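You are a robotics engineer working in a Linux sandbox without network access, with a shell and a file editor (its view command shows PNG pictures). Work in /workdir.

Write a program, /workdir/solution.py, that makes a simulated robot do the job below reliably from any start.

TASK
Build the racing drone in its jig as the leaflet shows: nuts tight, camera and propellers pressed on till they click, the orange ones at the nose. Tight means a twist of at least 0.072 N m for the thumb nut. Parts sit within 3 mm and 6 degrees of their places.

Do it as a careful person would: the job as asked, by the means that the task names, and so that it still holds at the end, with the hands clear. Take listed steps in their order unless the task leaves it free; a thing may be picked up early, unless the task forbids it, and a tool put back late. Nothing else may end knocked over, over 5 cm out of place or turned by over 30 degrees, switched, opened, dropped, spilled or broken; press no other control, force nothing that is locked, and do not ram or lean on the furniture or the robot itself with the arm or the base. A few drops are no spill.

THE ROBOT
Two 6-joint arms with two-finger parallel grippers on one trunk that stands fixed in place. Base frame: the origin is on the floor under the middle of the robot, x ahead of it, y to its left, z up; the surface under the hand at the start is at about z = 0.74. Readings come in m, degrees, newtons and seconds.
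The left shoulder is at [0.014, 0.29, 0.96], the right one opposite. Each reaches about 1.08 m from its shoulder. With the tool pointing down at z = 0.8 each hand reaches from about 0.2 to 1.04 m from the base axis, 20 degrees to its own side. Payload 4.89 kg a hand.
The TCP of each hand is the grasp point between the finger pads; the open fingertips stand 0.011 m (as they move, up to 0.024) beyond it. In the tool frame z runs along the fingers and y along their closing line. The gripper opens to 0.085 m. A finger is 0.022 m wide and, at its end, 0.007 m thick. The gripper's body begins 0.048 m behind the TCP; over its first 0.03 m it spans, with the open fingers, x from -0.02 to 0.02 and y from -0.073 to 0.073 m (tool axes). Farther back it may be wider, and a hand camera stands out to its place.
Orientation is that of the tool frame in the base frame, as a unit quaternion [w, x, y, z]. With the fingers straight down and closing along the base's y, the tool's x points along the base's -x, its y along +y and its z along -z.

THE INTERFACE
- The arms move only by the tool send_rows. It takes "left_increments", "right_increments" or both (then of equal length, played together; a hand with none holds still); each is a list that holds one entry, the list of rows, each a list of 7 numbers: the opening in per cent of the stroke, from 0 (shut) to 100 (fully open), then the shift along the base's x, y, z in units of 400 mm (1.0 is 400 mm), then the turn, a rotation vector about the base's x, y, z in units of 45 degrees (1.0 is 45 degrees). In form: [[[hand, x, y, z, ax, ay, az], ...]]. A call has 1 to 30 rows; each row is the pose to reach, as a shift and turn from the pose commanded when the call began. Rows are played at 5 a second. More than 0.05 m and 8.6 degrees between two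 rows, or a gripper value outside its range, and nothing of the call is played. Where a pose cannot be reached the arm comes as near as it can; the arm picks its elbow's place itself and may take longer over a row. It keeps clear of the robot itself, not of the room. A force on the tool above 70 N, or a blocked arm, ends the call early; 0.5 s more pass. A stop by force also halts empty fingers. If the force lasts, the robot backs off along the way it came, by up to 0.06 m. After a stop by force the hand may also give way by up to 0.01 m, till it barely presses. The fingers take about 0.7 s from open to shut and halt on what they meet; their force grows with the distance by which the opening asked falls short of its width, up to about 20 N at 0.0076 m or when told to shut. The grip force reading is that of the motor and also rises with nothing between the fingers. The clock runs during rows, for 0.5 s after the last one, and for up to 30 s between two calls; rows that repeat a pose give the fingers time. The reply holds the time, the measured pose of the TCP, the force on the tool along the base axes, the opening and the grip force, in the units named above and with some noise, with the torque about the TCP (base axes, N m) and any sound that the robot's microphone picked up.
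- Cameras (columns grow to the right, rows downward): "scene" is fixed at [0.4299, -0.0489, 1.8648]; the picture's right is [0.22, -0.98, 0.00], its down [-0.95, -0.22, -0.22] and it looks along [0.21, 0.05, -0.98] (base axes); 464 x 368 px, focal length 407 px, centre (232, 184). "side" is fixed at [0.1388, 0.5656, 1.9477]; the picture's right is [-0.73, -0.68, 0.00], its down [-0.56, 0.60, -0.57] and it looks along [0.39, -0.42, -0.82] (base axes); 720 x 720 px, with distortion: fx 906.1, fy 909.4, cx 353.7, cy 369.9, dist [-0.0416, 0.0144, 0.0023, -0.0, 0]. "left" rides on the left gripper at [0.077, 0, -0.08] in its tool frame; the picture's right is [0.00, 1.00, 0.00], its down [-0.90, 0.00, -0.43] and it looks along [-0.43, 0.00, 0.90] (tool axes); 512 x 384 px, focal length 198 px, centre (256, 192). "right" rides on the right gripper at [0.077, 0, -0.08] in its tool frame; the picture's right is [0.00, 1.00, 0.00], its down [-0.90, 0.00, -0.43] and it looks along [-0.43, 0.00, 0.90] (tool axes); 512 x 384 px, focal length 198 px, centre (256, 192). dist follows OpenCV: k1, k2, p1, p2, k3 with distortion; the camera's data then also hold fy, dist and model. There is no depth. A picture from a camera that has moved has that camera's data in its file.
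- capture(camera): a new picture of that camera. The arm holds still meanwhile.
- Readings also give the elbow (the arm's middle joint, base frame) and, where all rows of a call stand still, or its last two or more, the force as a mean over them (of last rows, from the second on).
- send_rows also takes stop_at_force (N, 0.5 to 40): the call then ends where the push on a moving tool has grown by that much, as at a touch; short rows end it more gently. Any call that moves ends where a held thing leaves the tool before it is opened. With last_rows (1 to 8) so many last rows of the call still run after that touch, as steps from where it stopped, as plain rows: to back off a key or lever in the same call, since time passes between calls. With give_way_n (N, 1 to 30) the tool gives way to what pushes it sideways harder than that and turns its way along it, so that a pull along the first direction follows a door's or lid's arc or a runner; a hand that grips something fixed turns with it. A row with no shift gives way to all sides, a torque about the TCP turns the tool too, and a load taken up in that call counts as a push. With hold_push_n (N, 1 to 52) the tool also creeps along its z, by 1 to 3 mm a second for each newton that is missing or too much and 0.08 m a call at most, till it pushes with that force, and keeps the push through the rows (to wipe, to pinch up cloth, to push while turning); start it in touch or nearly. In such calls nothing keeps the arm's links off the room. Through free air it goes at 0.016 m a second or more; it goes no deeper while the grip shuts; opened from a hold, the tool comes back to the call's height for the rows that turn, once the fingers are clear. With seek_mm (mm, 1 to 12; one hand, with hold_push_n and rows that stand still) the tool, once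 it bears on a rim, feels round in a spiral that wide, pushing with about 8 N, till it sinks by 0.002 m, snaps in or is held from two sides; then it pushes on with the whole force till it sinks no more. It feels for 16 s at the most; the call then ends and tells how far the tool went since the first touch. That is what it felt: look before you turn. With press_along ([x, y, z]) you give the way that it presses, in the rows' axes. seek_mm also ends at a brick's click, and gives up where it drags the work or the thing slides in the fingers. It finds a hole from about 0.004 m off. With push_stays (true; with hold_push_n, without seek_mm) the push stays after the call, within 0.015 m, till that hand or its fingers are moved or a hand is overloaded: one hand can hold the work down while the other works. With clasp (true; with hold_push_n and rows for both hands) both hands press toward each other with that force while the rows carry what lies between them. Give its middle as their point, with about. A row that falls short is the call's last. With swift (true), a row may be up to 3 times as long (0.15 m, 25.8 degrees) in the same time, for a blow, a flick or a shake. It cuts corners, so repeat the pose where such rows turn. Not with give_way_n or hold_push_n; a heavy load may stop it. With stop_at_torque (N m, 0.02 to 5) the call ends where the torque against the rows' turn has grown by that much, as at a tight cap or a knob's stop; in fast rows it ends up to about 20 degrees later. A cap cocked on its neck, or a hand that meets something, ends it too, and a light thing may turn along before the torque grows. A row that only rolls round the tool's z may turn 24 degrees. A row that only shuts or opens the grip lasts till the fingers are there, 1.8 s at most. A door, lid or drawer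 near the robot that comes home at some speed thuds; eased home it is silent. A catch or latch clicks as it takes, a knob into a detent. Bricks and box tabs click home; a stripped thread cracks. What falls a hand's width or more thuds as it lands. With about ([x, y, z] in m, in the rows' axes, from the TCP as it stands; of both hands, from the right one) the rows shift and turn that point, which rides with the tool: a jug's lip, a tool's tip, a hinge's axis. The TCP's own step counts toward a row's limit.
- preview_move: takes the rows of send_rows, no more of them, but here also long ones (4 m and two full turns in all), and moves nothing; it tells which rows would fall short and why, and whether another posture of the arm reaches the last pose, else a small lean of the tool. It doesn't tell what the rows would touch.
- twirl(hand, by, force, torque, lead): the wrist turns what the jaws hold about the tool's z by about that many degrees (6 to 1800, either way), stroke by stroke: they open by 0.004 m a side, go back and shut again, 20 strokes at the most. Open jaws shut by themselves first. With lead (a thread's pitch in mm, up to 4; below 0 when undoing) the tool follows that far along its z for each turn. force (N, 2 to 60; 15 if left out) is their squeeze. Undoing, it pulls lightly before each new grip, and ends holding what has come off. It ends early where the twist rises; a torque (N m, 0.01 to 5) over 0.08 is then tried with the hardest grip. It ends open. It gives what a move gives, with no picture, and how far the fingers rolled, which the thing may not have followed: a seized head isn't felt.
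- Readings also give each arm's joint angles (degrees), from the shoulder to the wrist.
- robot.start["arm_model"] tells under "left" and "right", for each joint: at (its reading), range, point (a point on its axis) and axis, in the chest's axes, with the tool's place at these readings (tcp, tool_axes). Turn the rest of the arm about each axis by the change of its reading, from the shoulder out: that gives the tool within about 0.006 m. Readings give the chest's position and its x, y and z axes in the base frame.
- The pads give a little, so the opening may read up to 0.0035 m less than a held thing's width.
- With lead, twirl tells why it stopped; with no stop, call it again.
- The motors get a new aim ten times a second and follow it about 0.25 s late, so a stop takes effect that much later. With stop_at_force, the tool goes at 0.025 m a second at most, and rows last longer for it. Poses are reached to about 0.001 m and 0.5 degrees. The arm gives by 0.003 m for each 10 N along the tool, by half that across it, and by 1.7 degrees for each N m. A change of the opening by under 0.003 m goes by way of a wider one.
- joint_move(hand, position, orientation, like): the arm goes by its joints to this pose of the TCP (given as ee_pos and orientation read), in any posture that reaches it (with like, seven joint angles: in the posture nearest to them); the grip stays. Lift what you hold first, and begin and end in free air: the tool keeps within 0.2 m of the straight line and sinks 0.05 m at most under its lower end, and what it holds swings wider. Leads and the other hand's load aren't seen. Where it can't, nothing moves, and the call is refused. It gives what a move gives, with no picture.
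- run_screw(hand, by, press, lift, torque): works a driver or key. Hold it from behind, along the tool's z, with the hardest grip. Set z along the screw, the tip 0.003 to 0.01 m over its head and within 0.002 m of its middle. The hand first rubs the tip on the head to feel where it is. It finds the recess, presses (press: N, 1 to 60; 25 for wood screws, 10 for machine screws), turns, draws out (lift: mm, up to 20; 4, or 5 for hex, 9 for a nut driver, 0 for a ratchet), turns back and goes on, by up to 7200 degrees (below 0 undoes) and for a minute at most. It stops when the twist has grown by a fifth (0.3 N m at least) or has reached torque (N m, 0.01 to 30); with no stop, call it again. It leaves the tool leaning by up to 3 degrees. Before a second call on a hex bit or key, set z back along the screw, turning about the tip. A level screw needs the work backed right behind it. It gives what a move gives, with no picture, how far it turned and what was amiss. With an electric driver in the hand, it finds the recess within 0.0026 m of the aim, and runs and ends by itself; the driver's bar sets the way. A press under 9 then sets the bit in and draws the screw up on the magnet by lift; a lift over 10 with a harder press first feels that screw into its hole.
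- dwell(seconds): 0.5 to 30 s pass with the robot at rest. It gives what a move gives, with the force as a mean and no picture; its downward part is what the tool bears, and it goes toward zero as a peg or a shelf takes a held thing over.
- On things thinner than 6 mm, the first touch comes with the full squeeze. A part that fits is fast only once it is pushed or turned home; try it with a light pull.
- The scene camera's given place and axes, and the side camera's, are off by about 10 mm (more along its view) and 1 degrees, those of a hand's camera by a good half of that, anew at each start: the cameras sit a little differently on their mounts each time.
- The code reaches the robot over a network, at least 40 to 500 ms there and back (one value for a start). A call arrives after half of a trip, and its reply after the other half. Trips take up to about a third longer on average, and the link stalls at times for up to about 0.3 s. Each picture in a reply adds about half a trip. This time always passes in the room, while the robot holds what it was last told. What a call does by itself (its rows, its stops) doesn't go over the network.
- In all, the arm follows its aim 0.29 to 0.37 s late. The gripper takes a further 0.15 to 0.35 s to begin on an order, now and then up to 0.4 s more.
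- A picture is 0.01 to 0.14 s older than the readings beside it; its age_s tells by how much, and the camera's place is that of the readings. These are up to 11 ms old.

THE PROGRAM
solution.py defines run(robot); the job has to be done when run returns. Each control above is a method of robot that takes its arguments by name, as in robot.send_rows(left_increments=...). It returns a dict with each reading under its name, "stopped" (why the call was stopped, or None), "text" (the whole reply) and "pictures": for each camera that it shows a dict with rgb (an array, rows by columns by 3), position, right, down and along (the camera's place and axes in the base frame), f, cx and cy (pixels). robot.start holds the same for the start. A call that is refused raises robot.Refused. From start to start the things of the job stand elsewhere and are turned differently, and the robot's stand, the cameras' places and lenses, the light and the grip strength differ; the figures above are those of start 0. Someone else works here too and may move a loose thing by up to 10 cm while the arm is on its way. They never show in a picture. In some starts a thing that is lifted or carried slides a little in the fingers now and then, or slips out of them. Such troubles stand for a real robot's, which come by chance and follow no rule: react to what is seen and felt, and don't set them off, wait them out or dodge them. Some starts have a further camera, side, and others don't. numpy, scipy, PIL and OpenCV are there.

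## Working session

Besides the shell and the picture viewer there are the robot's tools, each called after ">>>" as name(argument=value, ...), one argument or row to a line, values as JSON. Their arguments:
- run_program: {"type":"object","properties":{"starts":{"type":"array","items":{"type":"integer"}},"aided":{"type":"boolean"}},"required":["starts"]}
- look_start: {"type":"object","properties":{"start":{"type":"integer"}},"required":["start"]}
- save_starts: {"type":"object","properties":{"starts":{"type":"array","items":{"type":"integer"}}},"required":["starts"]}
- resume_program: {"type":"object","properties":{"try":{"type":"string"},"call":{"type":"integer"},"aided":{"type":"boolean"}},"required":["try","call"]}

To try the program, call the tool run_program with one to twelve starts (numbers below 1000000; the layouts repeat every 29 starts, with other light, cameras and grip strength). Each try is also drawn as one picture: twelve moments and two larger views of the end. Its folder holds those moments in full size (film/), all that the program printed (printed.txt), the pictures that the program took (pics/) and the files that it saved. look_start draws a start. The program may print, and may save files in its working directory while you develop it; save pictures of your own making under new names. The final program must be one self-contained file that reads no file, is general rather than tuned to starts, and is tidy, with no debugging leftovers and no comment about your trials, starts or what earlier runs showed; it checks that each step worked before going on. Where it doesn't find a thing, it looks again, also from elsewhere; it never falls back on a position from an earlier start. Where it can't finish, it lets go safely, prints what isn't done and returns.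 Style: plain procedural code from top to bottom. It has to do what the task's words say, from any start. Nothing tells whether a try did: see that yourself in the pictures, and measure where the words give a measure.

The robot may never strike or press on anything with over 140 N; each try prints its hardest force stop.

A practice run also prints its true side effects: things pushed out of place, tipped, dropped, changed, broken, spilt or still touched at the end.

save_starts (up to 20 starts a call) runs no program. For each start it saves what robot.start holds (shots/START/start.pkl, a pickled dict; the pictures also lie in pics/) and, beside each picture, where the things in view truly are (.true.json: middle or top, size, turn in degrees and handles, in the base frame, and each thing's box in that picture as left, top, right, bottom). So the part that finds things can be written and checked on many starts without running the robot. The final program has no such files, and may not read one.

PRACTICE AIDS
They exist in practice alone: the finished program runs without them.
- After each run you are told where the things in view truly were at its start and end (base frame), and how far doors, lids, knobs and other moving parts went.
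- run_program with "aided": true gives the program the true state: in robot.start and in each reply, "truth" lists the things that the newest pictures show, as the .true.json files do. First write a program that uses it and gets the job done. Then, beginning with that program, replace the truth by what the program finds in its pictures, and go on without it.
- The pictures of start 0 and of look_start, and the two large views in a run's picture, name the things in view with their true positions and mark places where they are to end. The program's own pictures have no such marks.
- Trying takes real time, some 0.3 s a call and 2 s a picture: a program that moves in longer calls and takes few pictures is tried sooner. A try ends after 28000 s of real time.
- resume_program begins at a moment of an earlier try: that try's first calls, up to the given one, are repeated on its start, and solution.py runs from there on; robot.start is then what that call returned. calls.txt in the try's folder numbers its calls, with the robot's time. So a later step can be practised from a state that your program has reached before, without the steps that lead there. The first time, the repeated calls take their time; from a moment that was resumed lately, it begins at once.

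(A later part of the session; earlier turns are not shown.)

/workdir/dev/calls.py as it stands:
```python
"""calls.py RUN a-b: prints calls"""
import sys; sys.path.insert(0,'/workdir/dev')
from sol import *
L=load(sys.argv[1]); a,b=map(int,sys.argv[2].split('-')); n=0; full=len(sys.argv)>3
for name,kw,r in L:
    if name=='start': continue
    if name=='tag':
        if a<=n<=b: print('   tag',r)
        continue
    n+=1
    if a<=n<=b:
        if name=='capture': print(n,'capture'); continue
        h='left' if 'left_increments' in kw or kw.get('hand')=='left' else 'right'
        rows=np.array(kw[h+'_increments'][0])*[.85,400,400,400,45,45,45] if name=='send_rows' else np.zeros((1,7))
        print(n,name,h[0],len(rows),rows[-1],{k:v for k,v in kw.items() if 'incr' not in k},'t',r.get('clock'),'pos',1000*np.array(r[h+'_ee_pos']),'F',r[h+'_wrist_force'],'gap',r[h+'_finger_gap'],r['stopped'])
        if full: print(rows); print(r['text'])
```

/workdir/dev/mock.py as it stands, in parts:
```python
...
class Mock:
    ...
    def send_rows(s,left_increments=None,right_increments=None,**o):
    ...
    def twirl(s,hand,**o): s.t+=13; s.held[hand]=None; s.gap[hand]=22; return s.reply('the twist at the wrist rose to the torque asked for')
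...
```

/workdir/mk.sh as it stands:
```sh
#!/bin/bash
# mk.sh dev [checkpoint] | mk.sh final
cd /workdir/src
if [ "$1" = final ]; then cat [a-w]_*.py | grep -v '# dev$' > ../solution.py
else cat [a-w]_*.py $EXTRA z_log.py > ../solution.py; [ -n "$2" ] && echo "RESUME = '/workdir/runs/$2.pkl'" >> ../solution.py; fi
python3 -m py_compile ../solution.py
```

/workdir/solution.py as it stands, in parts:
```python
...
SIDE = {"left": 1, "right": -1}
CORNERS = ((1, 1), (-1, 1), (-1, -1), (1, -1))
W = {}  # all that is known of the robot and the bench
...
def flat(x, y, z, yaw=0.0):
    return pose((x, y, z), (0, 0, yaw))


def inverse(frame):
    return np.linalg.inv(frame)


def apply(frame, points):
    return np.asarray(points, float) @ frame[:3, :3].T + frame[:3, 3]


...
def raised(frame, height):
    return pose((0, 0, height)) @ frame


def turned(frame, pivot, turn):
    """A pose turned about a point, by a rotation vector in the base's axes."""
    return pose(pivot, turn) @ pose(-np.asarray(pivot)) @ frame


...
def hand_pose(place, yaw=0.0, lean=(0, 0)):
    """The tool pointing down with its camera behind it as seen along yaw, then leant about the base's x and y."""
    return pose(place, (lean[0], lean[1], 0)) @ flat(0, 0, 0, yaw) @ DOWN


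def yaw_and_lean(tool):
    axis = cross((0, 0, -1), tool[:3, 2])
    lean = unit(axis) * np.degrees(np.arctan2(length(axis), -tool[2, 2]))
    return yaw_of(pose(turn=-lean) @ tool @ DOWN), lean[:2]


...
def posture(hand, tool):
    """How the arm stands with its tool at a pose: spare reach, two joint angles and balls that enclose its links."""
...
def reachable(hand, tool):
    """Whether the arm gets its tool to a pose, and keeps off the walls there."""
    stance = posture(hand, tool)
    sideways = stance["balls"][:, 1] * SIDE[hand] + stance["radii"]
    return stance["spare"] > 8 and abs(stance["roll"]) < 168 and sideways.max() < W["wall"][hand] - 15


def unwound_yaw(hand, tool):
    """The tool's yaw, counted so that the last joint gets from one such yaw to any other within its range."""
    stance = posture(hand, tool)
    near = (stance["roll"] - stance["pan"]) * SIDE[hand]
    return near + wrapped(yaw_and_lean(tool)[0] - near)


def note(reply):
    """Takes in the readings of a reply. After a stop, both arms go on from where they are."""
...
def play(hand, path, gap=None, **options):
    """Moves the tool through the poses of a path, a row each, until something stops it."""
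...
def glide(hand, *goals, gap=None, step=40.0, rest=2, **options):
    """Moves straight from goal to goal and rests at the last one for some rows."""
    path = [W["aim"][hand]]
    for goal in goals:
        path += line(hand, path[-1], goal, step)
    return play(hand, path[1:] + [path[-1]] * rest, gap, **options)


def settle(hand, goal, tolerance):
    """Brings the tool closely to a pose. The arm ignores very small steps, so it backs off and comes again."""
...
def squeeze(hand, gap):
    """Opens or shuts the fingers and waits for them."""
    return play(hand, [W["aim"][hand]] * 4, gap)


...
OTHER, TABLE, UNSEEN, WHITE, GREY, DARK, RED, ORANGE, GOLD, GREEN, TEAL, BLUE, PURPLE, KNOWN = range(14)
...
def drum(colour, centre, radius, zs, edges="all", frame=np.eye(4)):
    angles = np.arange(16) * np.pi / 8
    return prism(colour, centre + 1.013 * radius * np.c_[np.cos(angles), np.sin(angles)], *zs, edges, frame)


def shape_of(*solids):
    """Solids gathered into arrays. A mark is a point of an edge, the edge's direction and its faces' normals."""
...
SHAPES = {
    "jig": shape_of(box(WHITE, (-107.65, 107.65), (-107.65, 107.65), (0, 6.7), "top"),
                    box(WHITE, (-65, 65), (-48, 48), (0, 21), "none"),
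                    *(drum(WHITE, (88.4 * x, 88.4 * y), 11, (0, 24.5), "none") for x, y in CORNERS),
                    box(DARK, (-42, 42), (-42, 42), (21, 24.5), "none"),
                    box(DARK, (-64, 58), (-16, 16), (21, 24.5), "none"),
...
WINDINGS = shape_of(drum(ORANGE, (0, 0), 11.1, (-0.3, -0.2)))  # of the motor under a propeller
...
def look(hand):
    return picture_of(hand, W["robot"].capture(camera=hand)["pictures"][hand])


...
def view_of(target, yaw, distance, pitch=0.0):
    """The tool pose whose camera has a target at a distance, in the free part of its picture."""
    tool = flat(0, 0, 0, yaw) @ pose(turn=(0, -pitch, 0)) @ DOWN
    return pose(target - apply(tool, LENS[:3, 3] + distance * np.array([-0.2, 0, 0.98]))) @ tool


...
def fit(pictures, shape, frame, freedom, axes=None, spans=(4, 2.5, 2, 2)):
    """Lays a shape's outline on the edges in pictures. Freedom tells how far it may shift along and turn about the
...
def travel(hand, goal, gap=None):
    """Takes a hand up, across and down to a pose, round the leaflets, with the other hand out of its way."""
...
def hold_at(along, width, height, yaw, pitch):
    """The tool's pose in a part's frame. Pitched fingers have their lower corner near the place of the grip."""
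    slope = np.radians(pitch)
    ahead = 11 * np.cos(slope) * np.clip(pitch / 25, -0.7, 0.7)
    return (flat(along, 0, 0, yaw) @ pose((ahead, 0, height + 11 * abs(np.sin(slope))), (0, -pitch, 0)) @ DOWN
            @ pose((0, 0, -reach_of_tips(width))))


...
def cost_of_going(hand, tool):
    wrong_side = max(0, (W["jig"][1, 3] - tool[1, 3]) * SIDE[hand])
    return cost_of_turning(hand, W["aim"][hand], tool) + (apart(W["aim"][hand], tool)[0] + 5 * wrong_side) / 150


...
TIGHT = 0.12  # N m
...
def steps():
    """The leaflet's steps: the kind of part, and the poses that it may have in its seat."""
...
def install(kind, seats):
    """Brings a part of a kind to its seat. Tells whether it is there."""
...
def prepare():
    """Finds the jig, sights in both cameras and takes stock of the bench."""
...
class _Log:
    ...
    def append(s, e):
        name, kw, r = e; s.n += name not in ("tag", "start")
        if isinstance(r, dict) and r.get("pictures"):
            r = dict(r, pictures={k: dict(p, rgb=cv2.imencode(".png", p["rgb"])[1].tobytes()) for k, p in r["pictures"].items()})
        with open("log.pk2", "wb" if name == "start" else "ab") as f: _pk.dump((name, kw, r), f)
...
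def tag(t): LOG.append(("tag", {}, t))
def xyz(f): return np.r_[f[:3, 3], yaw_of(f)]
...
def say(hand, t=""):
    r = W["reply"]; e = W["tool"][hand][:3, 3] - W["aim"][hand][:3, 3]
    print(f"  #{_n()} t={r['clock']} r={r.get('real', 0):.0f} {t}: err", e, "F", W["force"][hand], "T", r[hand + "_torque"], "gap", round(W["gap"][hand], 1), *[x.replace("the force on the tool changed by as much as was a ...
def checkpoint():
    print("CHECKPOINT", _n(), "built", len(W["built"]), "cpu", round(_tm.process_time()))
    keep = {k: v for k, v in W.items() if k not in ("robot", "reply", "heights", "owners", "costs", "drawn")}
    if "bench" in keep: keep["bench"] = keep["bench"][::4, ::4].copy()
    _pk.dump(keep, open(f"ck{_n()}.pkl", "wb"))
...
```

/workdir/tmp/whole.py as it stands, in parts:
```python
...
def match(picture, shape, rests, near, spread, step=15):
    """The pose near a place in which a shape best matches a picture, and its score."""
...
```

```bash
cd /workdir; cp -r src tmp/src_017; cat > src/x9.py <<'E'


NUTS = shape_of(*(drum(GOLD, (34 * x, 34 * y), 7.35, (64.8, 73.5)) for x, y in CORNERS))
YAWS = (45, 135, -135, -45)
RAMP = [1.0]


def frame_and_motors(text):
    tag("motors")
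    hand = W["hand"]
    travel(hand, view_of(apply(W["jig"], (0, 0, 50)), 0, 200, 12), 85)
    p = look(hand)
    frame, _, met = fit([p], NUTS, W["jig"], (3, 3, 0, 0, 0, 3))
    top = fit([p], SHAPES["top plate"], W["jig"] @ flat(0, 0, 60.5), (3, 3, 0, 0, 0, 3))[0] @ flat(0, 0, -60.5)
    if len(W["built"]) < 14: frame = top
    o, a = [], []
    for yaw in YAWS:
        local = flat(0, 0, 0, yaw) @ flat(125, 0, 49.8)
        f = fit([p], WINDINGS, W["jig"] @ local, (3, 3, 0, 0, 0, 0), spans=(8, 6, 4, 3, 2, 2))[0]
        o.append((inverse(frame @ local) @ f)[:2, 3]); a.append((inverse(W["jig"] @ local) @ f)[1, 3])
    o = np.array(o)
    print(f"motors {text:12} rel", o[:, 1].round(1), "rad", o[:, 0].round(1), "abs", np.round(a, 1), "frame", xyz(inverse(W["jig"]) @ frame)[[0, 1, 3]], round(met, 2), "top", xyz(inverse(W["jig"]) @ top)[[0, 1, 3]])
    return frame, o[:, 1]


def stroke(hand):
    start = W["aim"][hand]
    back = 160 - posture(hand, start)["pan"] * SIDE[hand] - unwound_yaw(hand, start)
    rows = []
    for gap, first, last, z0, z1 in ((20, 0, back, 0, RAMP[0]), (10.5, back, back - 320, RAMP[0], 0)):
        n = int(abs(last - first) / 23.9) + 2
        rows += [[gap / 0.85, 0, 0, float(z) / 400, 0, 0, float(yaw) / 45] for yaw, z in zip(np.linspace(first, last, n), np.linspace(z0, z1, n))]
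    reply = note(W["robot"].send_rows(**{hand + "_increments": [rows]}, stop_at_torque=0.05))
    W["aim"][hand] = W["tool"][hand] if reply["stopped"] else turned(start, start[:3, 3], (0, 0, back - 320))
    W["grip"][hand] = rows[-1][0]
    say(hand, f"stroke {W['tool'][hand][:3, 3]}")
    return bool(reply["stopped"])


def tighten(hand, goal):
    W["hand"] = hand
    squeeze(hand, 20)
    glide(hand, hand_pose(raised(goal, 0.8)[:3, 3], yaw_and_lean(W["aim"][hand])[0]), rest=1)
    for _ in range(6):
        if stroke(hand):
            break
    return True


def straighten(frame, offs, limit):
    hand = W["hand"]
    for yaw, off in zip(YAWS, offs):
        if abs(off) < limit: continue
        arm = frame @ flat(0, 0, 24.7, yaw)
        tools = [arm @ hold_at(125, 28, 12, y, 0) for y in (0, 180)]
        tool = min((t for t in tools if reachable(hand, t)), key=lambda t: cost_of_going(hand, t))
        travel(hand, raised(tool, 20), 46)
        glide(hand, tool, step=4, stop_at_force=4); settle(hand, tool, 0.5); say(hand, f"at {yaw}")
        r = play(hand, [W["aim"][hand]] * 6, 27.5)
        print("   vise", round(W["gap"][hand], 1), "F", np.array(r[hand + "_mean force"]) @ arm[:3, :3], "off", (W["tool"][hand][:3, 3] - tool[:3, 3]) @ arm[:3, :3])
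        squeeze(hand, 46); glide(hand, raised(tool, 30), rest=0)


def finish(frame, corner):
    hand = W["hand"]
    tool = hand_pose((frame @ flat(34 * corner[0], 34 * corner[1], 64.5) @ hold_at(0, 15, 2.5, 0, 0))[:3, 3], 0)
    travel(hand, raised(tool, 15), 20); glide(hand, tool, step=5, rest=1); settle(hand, tool, 0.4)
    for _ in range(3):
        if stroke(hand): break
    reply = note(W["robot"].twirl(hand=hand, by=720, force=15, torque=TIGHT, lead=0.5))
    W["aim"][hand] = W["tool"][hand]
    say(hand, "twirl")
    squeeze(hand, 24); glide(hand, raised(W["aim"][hand], 20), step=10, rest=0)


def build():
    prepare()
    W["hand"] = "right"
    frame_and_motors("start")
    for number, (kind, seats) in enumerate(steps()[12:16]):
        RAMP[0] = 1.0 if number < 3 else 0.0
        install(kind, seats)
        frame, offs = frame_and_motors(f"nut {number}")
    RAMP[0] = 1.0
    checkpoint()
    straighten(frame, offs, 1.0); frame, offs = frame_and_motors("straightened")
    finish(frame, (1, 1)); frame, offs = frame_and_motors("tight 45")
    straighten(frame, offs, 1.0); frame, offs = frame_and_motors("straightened")
    finish(frame, (-1, -1)); frame, offs = frame_and_motors("tight -135")
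    finish(frame, (1, -1)); frame, offs = frame_and_motors("tight -45")
    return []
E
EXTRA=x9.py ./mk.sh dev 014_start20/ck286; tail -2 solution.py
```

```text
def skip(kind, seats): return False
RESUME = '/workdir/runs/014_start20/ck286.pkl'
```

>>> resume_program(
  try="014_start20",
  call=286,
)

```text
start 20: the program ran to its end; ended at 1202 s after 216 calls; force stops 0; side effects: none; picture: runs/018_start20/film.png
truly, at the start (base frame, m): motor arm middle [0.452, 0.229, 0.757], turned -24.0 degrees; motor arm middle [0.491, 0.101, 0.757], turned -47.0 degrees; motor arm middle [0.822, 0.316, 0.757], turned 167.0 degrees; motor arm middle [0.811, 0.035, 0.757], turned 66.0 degrees; speed controller middle [0.696, 0.25, 0.744], turned 117.0 degrees; flight controller middle [0.454, 0.338, 0.744], turned 72.0 degrees; standoff middle [0.949, -0.397, 0.755], turned 3.0 degrees; standoff middle [0.687, 0.124, 0.763], turned 35.0 degrees; standoff middle [0.572, -0.422, 0.755], turned -53.0 degrees; standoff middle [0.731, -0.267, 0.755], turned 158.0 degrees; top plate middle [0.626, -0.334, 0.745], turned -88.0 degrees; push-on propeller middle [0.477, -0.121, 0.748], turned 51.0 degrees; push-on propeller middle [0.685, -0.186, 0.748], turned -86.0 degrees; push-on propeller middle [0.607, -0.186, 0.748], turned -116.0 degrees; push-on propeller middle [0.753, -0.173, 0.748], turned 78.0 degrees; thumb nut middle [0.762, -0.277, 0.745], turned 149.0 degrees
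truly, at the end (base frame, m): motor arm middle [0.613, 0.076, 0.782], turned 134.0 degrees; motor arm middle [0.72, -0.034, 0.782], turned -45.0 degrees; motor arm middle [0.612, -0.033, 0.782], turned -135.0 degrees; motor arm middle [0.721, 0.075, 0.782], turned 45.0 degrees; speed controller middle [0.677, 0.021, 0.776], turned -89.0 degrees; flight controller middle [0.667, 0.021, 0.785], turned -89.0 degrees; standoff middle [0.633, -0.013, 0.786], turned 5.0 degrees; standoff middle [0.701, 0.054, 0.786], turned 34.0 degrees; standoff middle [0.7, -0.013, 0.786], turned -51.0 degrees; standoff middle [0.633, 0.055, 0.786], turned 156.0 degrees; top plate middle [0.667, 0.021, 0.806], turned -90.0 degrees; push-on propeller middle [0.477, -0.121, 0.748], turned 51.0 degrees; push-on propeller middle [0.685, -0.186, 0.748], turned -86.0 degrees; push-on propeller middle [0.607, -0.186, 0.748], turned -116.0 degrees; push-on propeller middle [0.753, -0.173, 0.748], turned 78.0 degrees; thumb nut middle [0.701, 0.054, 0.809], turned 141.0 degrees
MB 154 real 3028 cpu 14 The drone is built.
```

```bash
cd /workdir; grep -E "motors|vise|twirl|stopped in row (1|2|3)[0-9].*torque|CHECK" runs/018_start20/out.txt | cut -c1-200; grep stroke runs/018_start20/out.txt | cut -c1-130 | head -14
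```

```text
motors start        rel [-0.6  0.5 -1.  -1.2] rad [-0.3 -0.1  0.3 -0.1] abs [-0.2  0.4 -0.5 -0.1] frame [0.49 0.37 0.22] 0.15 top [0.49 0.37 0.22]
motors nut 0        rel [-0.5 -0.6 -0.9  1.3] rad [-0.3 -0.2 -0.2 -0.4] abs [-0.3  0.2 -0.4  1.2] frame [-0.21 -0.42  0.15] 0.3 top [-0.21 -0.42  0.15]
motors nut 1        rel [1.9 2.4 1.  1.9] rad [-0.3 -0.6 -0.6 -0.5] abs [ 0.8  0.8 -1.4 -0.1] frame [-0.63  0.3  -0.81] 0.47 top [-0.22  0.24  0.2 ]
motors nut 2        rel [ 1.   0.9 -0.8  0.5] rad [-0.2  0.1 -0.1 -0.6] abs [ 0.7  0.8 -1.2 -0. ] frame [-0.16 -0.11 -0.15] 0.58 top [-0.12  0.11 -0.07]
motors nut 3        rel [0.5 2.1 0.5 1.5] rad [-0.6 -0.1 -0.4 -0.1] abs [-0.   0.8 -0.5  1.3] frame [ 0.24  0.57 -0.35] 0.75 top [ 0.71  0.71 -0.51]
CHECKPOINT 423 built 16 cpu 12
   vise 27.8 F [ 0.17 -0.04  0.04] off [0.17 0.47 0.03]
   vise 28.1 F [ 0.18 -0.04  0.02] off [ 0.08 -0.11  0.13]
motors straightened rel [ 0.9  1.2  0.8 -0.1] rad [-0.6 -0.1 -0.3 -0.6] abs [ 0.2 -0.9 -0.7 -0.2] frame [ 0.39  0.98 -0.5 ] 0.77 top [ 0.68  1.02 -0.59]
  #448 t=1021.1 r=14 stroke [701.4  54.1 832.4]: err [0. 0. 0.] F [ 0.7  0.3 -0.2] T [0.01, -0.01, 0.03] gap 14.1 stopped in row 19 (right hand): the torque grew by the amount asked; the commanded pos
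  #449 t=1033.9 r=60 twirl: err [0. 0. 0.] F [ 0.  -0.1  0.6] T [0.0, 0.04, 0.01] gap 22.0 fingers rolled: 1.0 strokes: 2 stopped: the twist at the wrist rose to the torque asked for
motors tight 45     rel [ 0.8  1.2 -1.6  0.1] rad [-0.3  0.1 -0.4 -0.4] abs [ 0.8  1.6 -0.5  0.9] frame [ 0.55 -0.26  0.26] 0.76 top [1.17 0.02 0.5 ]
   vise 28.1 F [0.17 0.03 0.1 ] off [ 0.13 -0.36  0.13]
   vise 27.8 F [ 0.17 -0.04  0.  ] off [-0.37 -0.08 -0.17]
motors straightened rel [ 1.1 -0.  -0.   0.4] rad [-0.3  0.  -0.6 -0.5] abs [0.8 0.3 0.6 0.5] frame [ 0.24 -0.4   0.09] 0.75 top [ 0.89 -0.06  0.23]
  #483 t=1143.1 r=79 twirl: err [0. 0. 0.] F [-0.6  0.6 -0.1] T [-0.02, 0.0, 0.01] gap 22.1 fingers rolled: 0.0 strokes: 2 stopped: the twist at the wrist rose to the torque asked for
motors tight -135   rel [1.5 0.  0.4 0.3] rad [-0.2 -0.  -0.6 -0.2] abs [2.8 0.4 0.5 1.3] frame [-0.23  0.68  0.31] 0.77 top [0.22 0.95 0.47]
  #496 t=1175.9 r=18 stroke [700.9 -12.7 831.8]: err [0. 0. 0.] F [-0.4 -0.2 -0.1] T [-0.02, -0.01, -0.04] gap 14.6 stopped in row 19 (right hand): the torque grew by the amount asked; the commanded p
  #497 t=1188.7 r=40 twirl: err [0. 0. 0.] F [-0.6 -0.1 -0.9] T [-0.01, -0.01, -0.02] gap 23.2 fingers rolled: 0.0 strokes: 2 stopped: the twist at the wrist rose to the torque asked for
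motors tight -45    rel [1.2 0.2 0.4 0.4] rad [-0.3  0.1 -0.5 -0.2] abs [ 0.5 -1.6 -1.5 -0.6] frame [-0.13  0.71 -0.61] 0.81 top [ 0.41  0.98 -0.34]
  #308 t=600.0 r=69 stroke [700.5  53.7 831.4]: err [-0.1  -0.22 -0.1 ] F [-0.3 -0.2  0.7] T [-0.02, 0.02, 0.01] gap 14.0
  #309 t=608.2 r=91 stroke [700.5  54.4 831.6]: err [-0.1   0.48  0.1 ] F [-0.6  0.1  0.1] T [0.0, 0.01, -0.01] gap 14.0
  #310 t=616.5 r=79 stroke [700.5  53.7 831.8]: err [-0.1  -0.22  0.3 ] F [-0.8 -1.5  3.1] T [-0.01, 0.03, 0.02] gap 14.0
  #311 t=624.7 r=62 stroke [700.1  54.2 831.5]: err [-0.5   0.28  0.  ] F [-0.4  0.1  0.7] T [0.04, -0.01, 0.02] gap 14.0
  #312 t=632.9 r=77 stroke [700.3  53.5 831.6]: err [-0.3  -0.42  0.1 ] F [2.  0.8 0.5] T [-0.01, 0.01, -0.01] gap 14.0
  #313 t=641.0 r=74 stroke [700.3  53.5 831.9]: err [-0.3  -0.42  0.4 ] F [-0.9  0.4  2.9] T [-0.02, -0.03, 0.0] gap 14.0
  #337 t=695.7 r=95 stroke [632.5  54.1 831.5]: err [-0.2   0.14  0.2 ] F [0.  0.4 2.2] T [-0.02, 0.0, 0.0] gap 15.0
  #338 t=703.9 r=96 stroke [632.4  54.4 831.6]: err [-0.3   0.44  0.3 ] F [ 0.1  0.1 -0.2] T [0.04, 0.05, 0.0] gap 15.0
  #339 t=711.8 r=93 stroke [632.6  54.3 831.6]: err [-0.1   0.34  0.3 ] F [ 0.  -0.8  2.8] T [-0.04, -0.01, -0.03] gap 15.0
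  #340 t=720.2 r=99 stroke [632.6  54.6 831.6]: err [-0.1   0.64  0.3 ] F [ 2.7  0.6 -0.6] T [0.03, -0.05, -0.01] gap 13.9
  #341 t=728.4 r=88 stroke [632.4  54.3 831.8]: err [-0.3   0.34  0.5 ] F [-0.6 -0.2  2.1] T [-0.01, -0.01, 0.03] gap 13.9
  #342 t=736.3 r=91 stroke [632.3  54.2 831.5]: err [-0.4   0.24  0.2 ] F [ 0.  -0.1  1.1] T [-0.01, -0.02, 0.03] gap 13.9
  #367 t=788.3 r=103 stroke [632.9 -14.3 832. ]: err [ 0.57 -0.11  0.5 ] F [-0.5  0.7  2.7] T [0.0, 0.0, 0.01] gap 14.9
  #368 t=796.5 r=110 stroke [632.6 -14.6 831.6]: err [ 0.27 -0.41  0.1 ] F [-0.2 -0.9  0.5] T [-0.02, -0.01, -0.02] gap 14.9
```

```bash
cd /workdir; cat src/d_jig.py src/e_stock.py; grep -h "^jig" runs/01[346]_*/out.txt | cut -c1-50; sed -n '/#482/p;/#481/p' runs/018_start20/out.txt | cut -c1-200
```

```text
# ---------------------------------------------------------------- the jig and the cameras' mounts

def blobs_of(picture, mask, least, most):
    """The places on the table of a mask's patches whose area lies between two bounds, the largest first."""
    _, _, stats, centres = cv2.connectedComponentsWithStats(mask.astype(np.uint8))
    eye, found = lens_at(picture)[:3, 3], []
    for size, centre in zip(stats[1:, cv2.CC_STAT_AREA], centres[1:]):
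        place = point_at(picture, centre, W["table"] + 8)
        area = size * ((place - eye) @ lens_at(picture)[:3, 2] / picture["f"]) ** 2
        if size >= 4 and least < area < most and length(place - eye) < 650:
            found.append((area, place))
    return [place for _, place in sorted(found, key=lambda blob: -blob[0])]


def best_of(results):
    return max(results, key=lambda result: result[0], default=(-1.0, None))


def match(picture, shape, rests, near, spread, step=15):
    """The pose near a place in which a shape best matches a picture, and its score."""
    middle = (shape["corners"].min(0) + shape["corners"].max(0)) / 2
    frames = [flat(0, 0, W["table"], yaw) @ rest for rest, turn in rests for yaw in range(0, turn, step)]
    rough = [likeness(picture, shape, pose((near - apply(frame, middle)) * (1, 1, 0)) @ frame, spread)
             for frame in frames]
    rough.sort(key=lambda result: -result[0])
    return best_of(likeness(picture, shape, turned(frame, apply(frame, middle), (0, 0, yaw)), 8)
                   for _, frame in rough[:3] for yaw in (0, -step / 3, step / 3))


def spot_jig(picture):
    """The jig's rough pose and its score: white plate, black base and orange socket."""
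    dark = cv2.morphologyEx((picture["colours"] == DARK).astype(np.uint8), cv2.MORPH_CLOSE, np.ones((5, 5)))
    results = []
    for place in blobs_of(picture, dark, 2500, 20000):
        score, frame = match(picture, SHAPES["jig"], [(np.eye(4), 360)], place, 35)
        frame, _, met = fit([picture], SHAPES["jig"], frame, (20, 20, 10, 0, 0, 8), spans=(8, 6, 4, 3, 2))
        socket = covered(picture, SHAPES["jig"]["solids"][8:9], frame, 1)
        if (picture["colours"][socket] == ORANGE).sum() > 0.08 * socket.sum():
            results.append((score * met, frame))
    return best_of(results)


def find_jig():
    """Seeks the jig in the first pictures, then from other places, and parks both hands."""
    first = W["robot"].start["pictures"]
    score, W["jig"] = best_of(spot_jig(picture_of(hand, first[hand])) for hand in HANDS if hand in first)
    for hand in HANDS:
        park(hand)
    for x, y in ((600, 100), (750, 0), (600, 300), (450, 0)):
        for hand in HANDS:
            if score < 0.3:
                glide(hand, hand_pose((x, y * SIDE[hand], 1050)))
                score, W["jig"] = spot_jig(look(hand))
                park(hand)
    return score >= 0.3


def fit_mount(hand, pictures):
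    """Fits the jig and a camera's mount to views of the jig. Tells whether they agree."""
    score, frame = best_of(spot_jig(picture) for picture in pictures[:1])
    frame = frame if score > 0.3 else W["jig"]
    for spans, height in (((16, 12, 8, 6, 4, 3), 10), ((3, 2, 2, 2), 0)):
        frame, mount, met = fit(pictures, SHAPES["jig"], frame, (10, 10, height, 0, 0, 3, 8, 8, 10, 1, 1, 1),
                                spans=spans)
        W["mount"][hand] = W["mount"][hand] @ mount
        if not W["sighted"] and abs(frame[2, 3] - W["table"]) > 2.5:
            W["table"] = frame[2, 3]
        frame[2, 3] = W["table"]
    if met > 0.8:
        W["jig"] = frame
        W["sighted"].add(hand)
    return met > 0.8


def sight_in(hand):
    """Finds how a hand's camera sits on its mount, from views of the jig all round. Gives the pictures."""
    for farther in (0, 40):
        pictures, W["mount"][hand] = [], np.eye(4)
        for yaw, distance, pitch in ((0, 260, 8), (110, 190, 0), (60, 210, 22), (0, 190, 28), (-40, 170, 8),
                                     (-70, 230, 18), (-140, 190, 0)):
            tool = view_of(apply(W["jig"], (0, 0, 15)), yaw * SIDE[hand], distance + farther, pitch)
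            if reachable(hand, tool):
                glide(hand, tool)
                pictures.append(look(hand))
        if len(pictures) > 3 and fit_mount(hand, pictures):
            return pictures
    return []


def survey(hand):
    """Pictures of a hand's half of the bench."""
    pictures = []
    for x, y, yaw, pitch in ((170, 320, -110, 14), (90, 190, 0, 12), (-40, 310, 0, 0), (-220, 220, 0, 0)):
        glide(hand, hand_pose(apply(W["jig"], (x, y * SIDE[hand], 250)), yaw * SIDE[hand], (0, -pitch)))
        pictures.append(look(hand))
    return pictures


# ---------------------------------------------------------------- what lies on the bench

UPRIGHT = np.eye(4)
LOOKS = {  # how many there are, the colours to seek and their area, and the ways to lie with the yaws that differ
    "top plate": (1, [(DARK,), (DARK, GREY)], 2000, 9000, [(UPRIGHT, 180)]),
    "arm": (4, [(DARK,), (DARK, GREY)], 700, 5000, [(UPRIGHT, 360)]),
    "speed controller": (1, [(BLUE,)], 400, 2600, [(UPRIGHT, 360)]),
    "camera": (1, [(RED,)], 120, 1200, [(UPRIGHT, 360)]),
    "orange propeller": (2, [(ORANGE,)], 500, 2600, [(UPRIGHT, 180)]),
    "teal propeller": (2, [(TEAL,)], 500, 2600, [(UPRIGHT, 180)]),
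    "standoff": (4, [(PURPLE,)], 35, 700, [(UPRIGHT, 1), (pose((0, 0, 5.9), (0, 90, 0)), 180)]),
    "nut": (4, [(GOLD,)], 25, 420, [(UPRIGHT, 1)]),
    "flight controller": (1, [(GREEN, WHITE, GREY, DARK, OTHER)], 700, 2600, [(UPRIGHT, 360)]),
}
SURE = 0.55
CELL, MAP_CORNER, MAP_SIZE = 4, np.array([150, -900]), np.array([1200, 1800])
CELLS = np.moveaxis(np.mgrid[:MAP_SIZE[0]:CELL, :MAP_SIZE[1]:CELL], 0, -1) + MAP_CORNER + CELL / 2


def known_things():
    return [{"kind": "jig", "frame": W["jig"]}] + W["built"] + W["loose"]


def corners_of(part):
    return apply(part["frame"], SHAPES[part["kind"]]["corners"])


def middle_of(part):
    return (corners_of(part).min(0) + corners_of(part).max(0)) / 2


def is_upright(part):
    return part["frame"][2, 2] > 0.9


def floor_under(place):
    """The height of the table at a place, or of the jig's plate."""
    return W["table"] + 7.8 * (np.abs(apply(inverse(W["jig"]), place)[:2]).max() < 107)


def disc(size):
    return cv2.getStructuringElement(cv2.MORPH_ELLIPSE, (size // 2 * 2 + 1,) * 2)


def broad(mask, width):
    """The cells of a map's mask that belong to patches at least so wide."""
    return cv2.morphologyEx(mask.astype(np.uint8), cv2.MORPH_OPEN, disc(width // CELL)) > 0


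def silhouettes(picture, things, margin):
    mask = np.zeros(picture["colours"].shape, bool)
    for thing in things:
        mask |= covered(picture, SHAPES[thing["kind"]]["solids"], thing["frame"], margin)
    return mask


def plan_of(picture):
    """A picture's colours laid out on the table's map, with the known things marked."""
    colours = np.where(silhouettes(picture, known_things(), 2), KNOWN, picture["colours"])
    return colours_at({"colours": colours}, pixels_of(picture, np.insert(CELLS, 2, W["table"], axis=-1)))


def cell_of(place):
    return tuple(((place[:2] - MAP_CORNER).clip(0, MAP_SIZE - 1) // CELL).astype(int))


def in_clear_view(picture, part):
    """Whether a picture looks steeply down on most of a part."""
    sight = middle_of(part) - lens_at(picture)[:3, 3]
    shown = colours_at(picture, pixels_of(picture, corners_of(part))) != UNSEEN
    return shown.mean() > 0.8 and length(sight[:2]) < -0.8 * sight[2]


def measure(pictures, part, spans=(6, 4, 3, 2)):
    """Refines the pose of a part that rests on the table or on another thing, and rates it."""
    shape, middle = SHAPES[part["kind"]], middle_of(part)
    views = [picture for picture in pictures
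             if (colours_at(picture, pixels_of(picture, corners_of(part))) != UNSEEN).mean() > 0.6]
    views = sorted(views, key=lambda picture: length(lens_at(picture)[:3, 3] - middle))[:3] or pictures
    yaw = 0 if part["kind"] in ("nut", "standoff") and is_upright(part) else 10
    part["frame"] = fit(views, shape, part["frame"], (8, 8, 6 * (len(views) > 1), 0, 0, yaw), spans=spans)[0]
    height = corners_of(part)[:, 2].min() - floor_under(middle_of(part))
    part["raw"] = height  # dev
    if height < (1.7 if part["kind"] == "standoff" else 3.5):
        part["frame"] = fit(views, shape, raised(part["frame"], -height), (8, 8, 0, 0, 0, yaw), spans=(3, 2, 2))[0]
    part["score"] = np.mean(sorted(likeness(picture, shape, part["frame"])[0] for picture in views)[-2:])
    return part


def take_stock(pictures):
    """Brings the list of loose parts up to date with new pictures."""
    for picture in pictures:
        W["loose"] = [part for part in W["loose"] if not in_clear_view(picture, part)
                      or likeness(picture, SHAPES[part["kind"]], part["frame"], 4)[0] > 0.15]
    for picture in pictures:
        picture["backdrop"] = broad(~np.isin(plan_of(picture), (TABLE, KNOWN)), 70)
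    for kind, (count, seeds, least, most, rests) in LOOKS.items():
        count -= len(of_kind(W["built"], kind))
        for seed, picture in product(seeds, pictures):
            if not count or (GREY in seed and len(of_kind(W["loose"], kind)) >= count):
                break
            sharing = [thing for thing in known_things() if np.isin(seed, SHAPES[thing["kind"]]["colours"]).any()]
            mask = np.isin(picture["colours"], seed) & ~silhouettes(picture, sharing, 3)
            for place in blobs_of(picture, mask, least, most):
                if not picture["backdrop"][cell_of(place)]:
                    consider(pictures, kind, readings(picture, kind, rests, place, most ** 0.5 / 2.5))
        ranked = sorted(of_kind(W["loose"], kind), key=lambda part: -part["score"])
        W["loose"] = without(W["loose"], *(part for part in ranked[count:] if part["score"] < SURE or not count))


def readings(picture, kind, rests, place, spread):
    """The poses of a part, on the table or on the jig's plate, that would explain a patch seen at a place."""
    frames = []
    for (rest, turn), floor in product(rests, {floor_under(place + (20 * x, 20 * y, 0)) for x, y in CORNERS}):
        near = point_at(picture, pixels_of(picture, place), floor + 8)
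        score, frame = match(picture, SHAPES[kind], [(raised(rest, floor - W["table"]), turn)], near, spread)
        if score > 0.25 and floor_under(middle_of({"kind": kind, "frame": frame})) == floor:
            frames.append(frame)
    return [frame for frame in frames if stands_out(picture, kind, frame)]


def stands_out(picture, kind, frame):
    """Whether a match has a colour of its own, or the table or known things all round it."""
    solids = SHAPES[kind]["solids"]
    ring = covered(picture, solids, frame, 6) & ~covered(picture, solids, frame, 3)
    ring &= ~silhouettes(picture, known_things(), 2) & (picture["colours"] != UNSEEN)
    return solids[0]["colour"] in (RED, TEAL, PURPLE) or (picture["colours"][ring] != TABLE).sum() <= 0.25 * ring.sum()


def consider(pictures, kind, frames):
    """Lists the best of some matches of one patch, if it bears measuring and beats what is listed at that place."""
    if frames:
        part = max((measure(pictures, {"kind": kind, "frame": frame}) for frame in frames), key=lambda part: part["score"])
        rivals = [other for other in of_kind(W["loose"], kind) if length(middle_of(other) - middle_of(part)) < 14]
        if part["score"] > max([0.27] + [other["score"] for other in rivals]):
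            W["loose"] = without(W["loose"], *rivals) + [part]


def of_kind(things, kind):
    return [thing for thing in things if thing["kind"] == kind]


def without(things, *others):
    return [thing for thing in things if not any(thing is other for other in others)]


def map_bench(pictures):
    """Maps the heights of all that is no part: low clutter, the tray, the leaning leaflets and the walls."""
    plans = np.array([plan_of(picture) for picture in pictures])
    _, patches, stats, _ = cv2.connectedComponentsWithStats((plans == TABLE).any(0).astype(np.uint8))
    W["bare"] = bare = patches == 1 + stats[1:, cv2.CC_STAT_AREA].argmax()
    taken = ~bare & ((~np.isin(plans, (KNOWN, UNSEEN))).sum(0) >= (plans == KNOWN).sum(0))
    tall, depth = broad(taken & ~broad((plans == RED).any(0), 50), 90), np.zeros(bare.shape)
    for row in range(np.argmax(bare.sum(1) > 100) + 10, len(depth)):
        depth[row] = (depth[row - 1] + CELL) * (tall[max(row - 10, 0):row + 10].any(0) & taken[row])
    heights = np.maximum(12 * broad(taken, 8), 35 * (broad(taken, 70) & (depth == 0)))
    heights = np.maximum(heights, cv2.dilate(np.minimum(1.8 * depth, 300), disc(3)))
    W["bench"] = np.kron(heights, np.ones((CELL, CELL))).astype(np.float32)
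    for hand in HANDS:
        W["wall"][hand] = np.percentile((bare * CELLS[..., 1] * SIDE[hand]).max(1)[bare.any(1)], 85)
jig [666.79  20.09 740.    -0.09] stock [('top pla
jig [616.85 -29.72 740.     0.07] stock [('top pla
jig [716.91 -29.98 740.     0.16] stock [('top pla
jig [666.85  20.03 740.     0.02] stock [('top pla
jig [666.82  20.05 740.    -0.2 ] stock [('top pla
jig [616.88  20.09 740.     0.2 ] stock [('top pla
jig [616.86 -79.78 740.     0.01] stock [('top pla
jig [666.77  20.   740.     0.01] stock [('top pla
jig [616.9  -30.03 740.     0.15] stock [('top pla
jig [616.86  20.31 740.    -0.22] stock [('top pla
jig [666.85  19.87 740.     0.17] stock [('top pla
jig [616.75 -79.72 740.    -0.11] stock [('top pla
jig [666.79  20.13 740.    -0.21] stock [('top pla
jig [666.8   19.96 740.     0.02] stock [('top pla
jig [616.74  20.11 740.    -0.14] stock [('top pla
jig [666.76  20.05 740.     0.02] stock [('top pla
jig [616.75 -29.71 740.     0.06] stock [('top pla
jig [716.77  20.2  740.    -0.09] stock [('top pla
jig [716.81  20.28 740.     0.06] stock [('top pla
jig [616.85 -30.05 740.    -0.14] stock [('top pla
jig [666.82  20.26 740.     0.04] stock [('top pla
jig [716.89  19.94 740.     0.04] stock [('top pla
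jig [766.93  20.35 740.    -0.17] stock [('top pla
jig [766.94 -30.11 740.    -0.03] stock [('top pla
jig [666.79  20.17 740.     0.25] stock [('top pla
jig [666.8   20.04 740.     0.05] stock [('top pla
jig [666.72  19.97 740.     0.11] stock [('top pla
jig [767.    19.97 740.     0.05] stock [('top pla
  #481 t=1113.2 r=29 stroke [632.9 -14.4 831.7]: err [-0.21  0.11  0.23] F [-2.4  1.3 -0.2] T [0.02, 0.04, 0.14] gap 13.8
  #482 t=1121.7 r=35 stroke [632.3 -14.7 831.2]: err [-0.81 -0.19 -0.27] F [-2.7 -0.4 -0.4] T [0.02, 0.07, 0.08] gap 13.8
```

```bash
cd /workdir; sed -n '/#47[0-9] /,/#483 /p' runs/018_start20/out.txt | cut -c1-220; python3 dev/calls.py 018_start20 193-198 f 2>&1 | cut -c1-400 | head -60; grep -ic crack runs/*/out.txt | grep -v ":0"
```

```text
193 send_rows r 4 [20.   -0.48  0.06 -0.37  0.   -0.16  0.  ] {} t 1097.9 pos [633.3 -14.8 831.7] F [0.2, -0.2, -0.8] gap 0.0206 None
[[20.   -0.48  0.06  2.63 -0.   -0.16 -1.3 ]
 [20.   -0.48  0.06 -0.37  0.   -0.16  0.  ]
 [20.   -0.48  0.06 -0.37  0.   -0.16  0.  ]
 [20.   -0.48  0.06 -0.37  0.   -0.16  0.  ]]
clock: 1097.9
left_ee_pos: [0.4194, 0.3298, 1.0349]
left_orientation: [0.001, -0.001, 1.0, -0.002]
left_wrist_force: [0.3, 0.1, 0.0]
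left_mean force: [0.13, 0.0, 0.1]
left_torque: [0.01, 0.0, 0.03]
left_finger_gap: 0.0849
left_finger_force: 0.1
left_joint angles: [-7.3, -18.9, 0.0, 121.4, 102.6, 89.7, -7.2]
left_elbow: [-0.0772, 0.3939, 1.3638]
right_ee_pos: [0.6333, -0.0148, 0.8317]
right_orientation: [-0.002, -0.002, 1.0, 0.0]
right_wrist_force: [0.2, -0.2, -0.8]
right_mean force: [0.07, -0.18, 0.21]
right_torque: [0.02, -0.01, 0.01]
right_finger_gap: 0.0206
right_finger_force: 0.0
right_joint angles: [24.2, 38.5, 0.0, 85.5, 123.8, 90.0, 24.1]
right_elbow: [0.2988, -0.303, 1.2931]
right joints allow a turn about the tool's z of: [150.0, -200.0]
chest position: [-0.0, 0.0, 0.96]
chest axes: [[1.0, 0.0, 0.0], [0.0, 1.0, 0.0], [0.0, 0.0, 1.0]]
194 send_rows r 24 [  10.5     0.      0.      0.      0.      0.   -135.72] {'stop_at_torque': 0.05} t 1104.4 pos [633.  -14.3 831.4] F [-2.7, 1.3, -0.1] gap 0.0145 None
[[  20.      0.      0.      0.      0.      0.      0.  ]
 [  20.      0.      0.      0.12    0.      0.     23.03]
 [  20.      0.      0.      0.25    0.      0.     46.07]
 [  20.      0.      0.      0.38    0.      0.     69.1 ]
 [  20.      0.      0.      0.5     0.      0.     92.14]
 [  20.      0.      0.      0.62    0.      0.    115.17]
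 [  20.      0.      0.      0.75    0.      0.    138.21]
 [  20.      0.      0.      0.88    0.      0.    161.24]
 [  20.      0.      0.      1.      0.      0.    184.28]
 [  10.5     0.      0.      1.      0.      0.    184.28]
 [  10.5     0.      0.      0.93    0.      0.    161.42]
 [  10.5     0.      0.      0.86    0.      0.    138.56]
 [  10.5     0.      0.      0.79    0.      0.    115.71]
 [  10.5     0.      0.      0.71    0.      0.     92.85]
 [  10.5     0.      0.      0.64    0.      0.     69.99]
 [  10.5     0.      0.      0.57    0.      0.     47.13]
 [  10.5     0.      0.      0.5     0.      0.     24.28]
 [  10.5     0.      0.      0.43    0.      0.      1.42]
 [  10.5     0.      0.      0.36    0.      0.    -21.44]
 [  10.5     0.      0.      0.29    0.      0.    -44.29]
 [  10.5     0.      0.      0.21    0.      0.    -67.15]
 [  10.5     0.      0.      0.14    0.      0.    -90.01]
 [  10.5     0.      0.      0.07    0.      0.   -112.87]
 [  10.5     0.      0.      0.      0.      0.   -135.72]]
clock: 1104.4
left_ee_pos: [0.4193, 0.3298, 1.0349]
left_orientation: [0.001, -0.001, 1.0, -0.002]
left_wrist_force: [0.5, -0.2, 0.1]
left_torque: [0.0, -0.01, 0.01]
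left_finger_gap: 0.0849
left_finger_force: 0.2
left_joint angles: [-7.3, -18.9, 0.0, 121.5, 102.6, 89.7, -7.2]
```

```bash
cd /workdir; grep -n "#4[5-9][0-9] " runs/018_start20/out.txt | cut -c1-200; python3 dev/calls.py 018_start20 194-197 f 2>&1 | grep -E "^19|right_torque|right_finger|right_wrist|right_orient|stopped|heard" | cut -c1-200
```

```text
84:  #460 t=1057.4 r=1 at 135: err [0.06 0.34 0.03] F [ 0.1 -0.6  0.1] T [-0.01, 0.01, 0.02] gap 46.5
86:  #467 t=1073.5 r=2 at -135: err [ 0.3   0.32 -0.17] F [ 0.4 -0.3 -0.1] T [0.0, 0.02, -0.02] gap 45.7
89:  #480 t=1104.4 r=26 stroke [633.  -14.3 831.4]: err [-0.11  0.21 -0.07] F [-2.7  1.3 -0.1] T [-0.01, 0.08, 0.12] gap 14.5
90:  #481 t=1113.2 r=29 stroke [632.9 -14.4 831.7]: err [-0.21  0.11  0.23] F [-2.4  1.3 -0.2] T [0.02, 0.04, 0.14] gap 13.8
91:  #482 t=1121.7 r=35 stroke [632.3 -14.7 831.2]: err [-0.81 -0.19 -0.27] F [-2.7 -0.4 -0.4] T [0.02, 0.07, 0.08] gap 13.8
92:  #483 t=1143.1 r=79 twirl: err [0. 0. 0.] F [-0.6  0.6 -0.1] T [-0.02, 0.0, 0.01] gap 22.1 fingers rolled: 0.0 strokes: 2 stopped: the twist at the wrist rose to the torque asked for
94:  #495 t=1169.8 r=30 stroke [701.3 -12.9 831.4]: err [ 0.53  0.27 -0.07] F [ 0.9 -1.1  1.7] T [0.0, -0.02, 0.09] gap 14.6
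95:  #496 t=1175.9 r=18 stroke [700.9 -12.7 831.8]: err [0. 0. 0.] F [-0.4 -0.2 -0.1] T [-0.02, -0.01, -0.04] gap 14.6 stopped in row 19 (right hand): the torque grew by the amount asked; the commande
96:  #497 t=1188.7 r=40 twirl: err [0. 0. 0.] F [-0.6 -0.1 -0.9] T [-0.01, -0.01, -0.02] gap 23.2 fingers rolled: 0.0 strokes: 2 stopped: the twist at the wrist rose to the torque asked for
194 send_rows r 24 [  10.5     0.      0.      0.      0.      0.   -135.72] {'stop_at_torque': 0.05} t 1104.4 pos [633.  -14.3 831.4] F [-2.7, 1.3, -0.1] gap 0.0145 None
right_orientation: [-0.001, 0.926, 0.378, -0.001]
right_wrist_force: [-2.7, 1.3, -0.1]
right_torque: [-0.01, 0.08, 0.12]
right_finger_gap: 0.0145
right_finger_force: 15.7
195 send_rows r 30 [10.5  0.   0.   0.   0.   0.   0. ] {'stop_at_torque': 0.05} t 1113.2 pos [632.9 -14.4 831.7] F [-2.4, 1.3, -0.2] gap 0.0138 None
right_orientation: [-0.001, 0.925, 0.379, 0.0]
right_wrist_force: [-2.4, 1.3, -0.2]
right_torque: [0.02, 0.04, 0.14]
right_finger_gap: 0.0138
right_finger_force: 14.6
196 send_rows r 30 [10.5  0.   0.   0.   0.   0.   0. ] {'stop_at_torque': 0.05} t 1121.7 pos [632.3 -14.7 831.2] F [-2.7, -0.4, -0.4] gap 0.0138 None
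right_orientation: [0.0, 0.925, 0.381, -0.003]
right_wrist_force: [-2.7, -0.4, -0.4]
right_torque: [0.02, 0.07, 0.08]
right_finger_gap: 0.0138
right_finger_force: 14.1
197 twirl r 1 [0. 0. 0. 0. 0. 0. 0.] {'hand': 'right', 'by': 720, 'force': 15, 'torque': 0.12, 'lead': 0.5} t 1143.1 pos [632.4 -14.7 831.3] F [-0.6, 0.6, -0.1] gap 0.0221 the twist at the wrist rose 
right_orientation: [0.001, -0.354, 0.935, 0.0]
right_wrist_force: [-0.6, 0.6, -0.1]
right_torque: [-0.02, 0.0, 0.01]
right_finger_gap: 0.0221
right_finger_force: 0.1
stopped: the twist at the wrist rose to the torque asked for
```

```bash
cd /workdir; python3 - <<'E'
import glob,re,collections,numpy as np
D=collections.defaultdict(list); S=collections.defaultdict(list)
for f in sorted(glob.glob('runs/01[346]_*/out.txt')):
    kind=None
    for l in open(f):
        if l.startswith('MOVE'): kind=re.match(r'MOVE (.*?) (left|right)',l).group(1)
        if l.startswith('  load True'):
            m=re.search(r'\] ([\d.]+) px ([\d.]+)',l); D[kind].append((float(m.group(2)),float(m.group(1))))
        if l.startswith('  seated'):
            a=l.split(']')[1].split(); S[kind].append(max(float(a[1]),float(a[0])-0.4))
for k,v in D.items():
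    v=np.array(v); print(k,len(v),'px top',np.sort(v[:,0])[-7:],'met low',np.sort(v[:,1])[:5],'| seated low',np.sort(S[k])[:5].round(2))
E
grep -h stroke runs/018_start20/out.txt | cut -c1-28 | tr '\n' ' '; nproc; uptime
```

```text
standoff 71 px top [0.66 0.7  0.71 0.75 0.77 0.81 1.97] met low [0.46 0.58 0.62 0.62 0.67] | seated low [0.34 0.36 0.36 0.39 0.39]
arm 70 px top [1.1  1.17 1.3  1.34 2.   2.48 2.5 ] met low [0.48 0.51 0.52 0.52 0.53] | seated low [0.36 0.36 0.38 0.38 0.38]
speed controller 18 px top [0.75 0.9  1.06 1.4  1.53 2.22 2.44] met low [0.62 0.67 0.67 0.67 0.67] | seated low [0.37 0.37 0.39 0.39 0.4 ]
flight controller 16 px top [0.21 0.31 0.34 0.38 0.4  0.5  0.51] met low [0.62 0.68 0.74 0.78 0.82] | seated low [0.44 0.48 0.49 0.49 0.49]
camera 22 px top [1.09 1.37 1.71 1.99 2.09 3.46 3.87] met low [0.25 0.32 0.32 0.32 0.33] | seated low [0.32 0.36 0.41 0.45 0.47]
top plate 14 px top [0.16 0.18 0.18 0.19 0.26 0.39 0.69] met low [0.48 0.49 0.51 0.52 0.54] | seated low [0.44 0.45 0.45 0.46 0.47]
nut 67 px top [0.69 0.69 0.71 0.73 0.75 0.81 0.81] met low [0.25 0.38 0.42 0.44 0.6 ] | seated low [0.74 0.76 0.77 0.77 0.78]
teal propeller 18 px top [0.62 0.62 0.63 0.65 0.65 0.81 1.37] met low [0.73 0.78 0.84 0.85 0.86] | seated low [0.4  0.42 0.45 0.67 0.77]
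orange propeller 18 px top [0.66 0.7  0.75 0.79 0.85 0.92 1.16] met low [0.7  0.74 0.79 0.8  0.81] | seated low [0.41 0.45 0.49 0.52 0.53]
  #308 t=600.0 r=69 stroke [   #309 t=608.2 r=91 stroke [   #310 t=616.5 r=79 stroke [   #311 t=624.7 r=62 stroke [   #312 t=632.9 r=77 stroke [   #313 t=641.0 r=74 stroke [   #337 t=695.7 r=95 stroke [   #338 t=703.9 r=96 stroke [   #339 t=711.8 r=93 stroke [   #340 t=720.2 r=99 stroke [   #341 t=728.4 r=88 stroke [   #342 t=736.3 r=91 stroke [   #367 t=788.3 r=103 stroke    #368 t=796.5 r=110 stroke    #369 t=804.7 r=115 stroke    #370 t=812.8 r=94 stroke [   #371 t=821.0 r=93 stroke [   #372 t=829.2 r=79 stroke [   #413 t=910.8 r=88 stroke [   #414 t=918.9 r=52 stroke [   #415 t=927.1 r=51 stroke [   #416 t=935.1 r=44 stroke [   #417 t=943.2 r=61 stroke [   #418 t=951.6 r=61 stroke [   #447 t=1015.2 r=48 stroke    #448 t=1021.1 r=14 stroke    #449 t=1033.9 r=60 twirl:    #480 t=1104.4 r=26 stroke    #481 t=1113.2 r=29 stroke    #482 t=1121.7 r=35 stroke    #483 t=1143.1 r=79 twirl:    #495 t=1169.8 r=30 stroke    #496 t=1175.9 r=18 stroke    #497 t=1188.7 r=40 twirl:  2
 03:12:00 up  9:35,  0 users,  load average: 0.11, 0.04, 0.01
```

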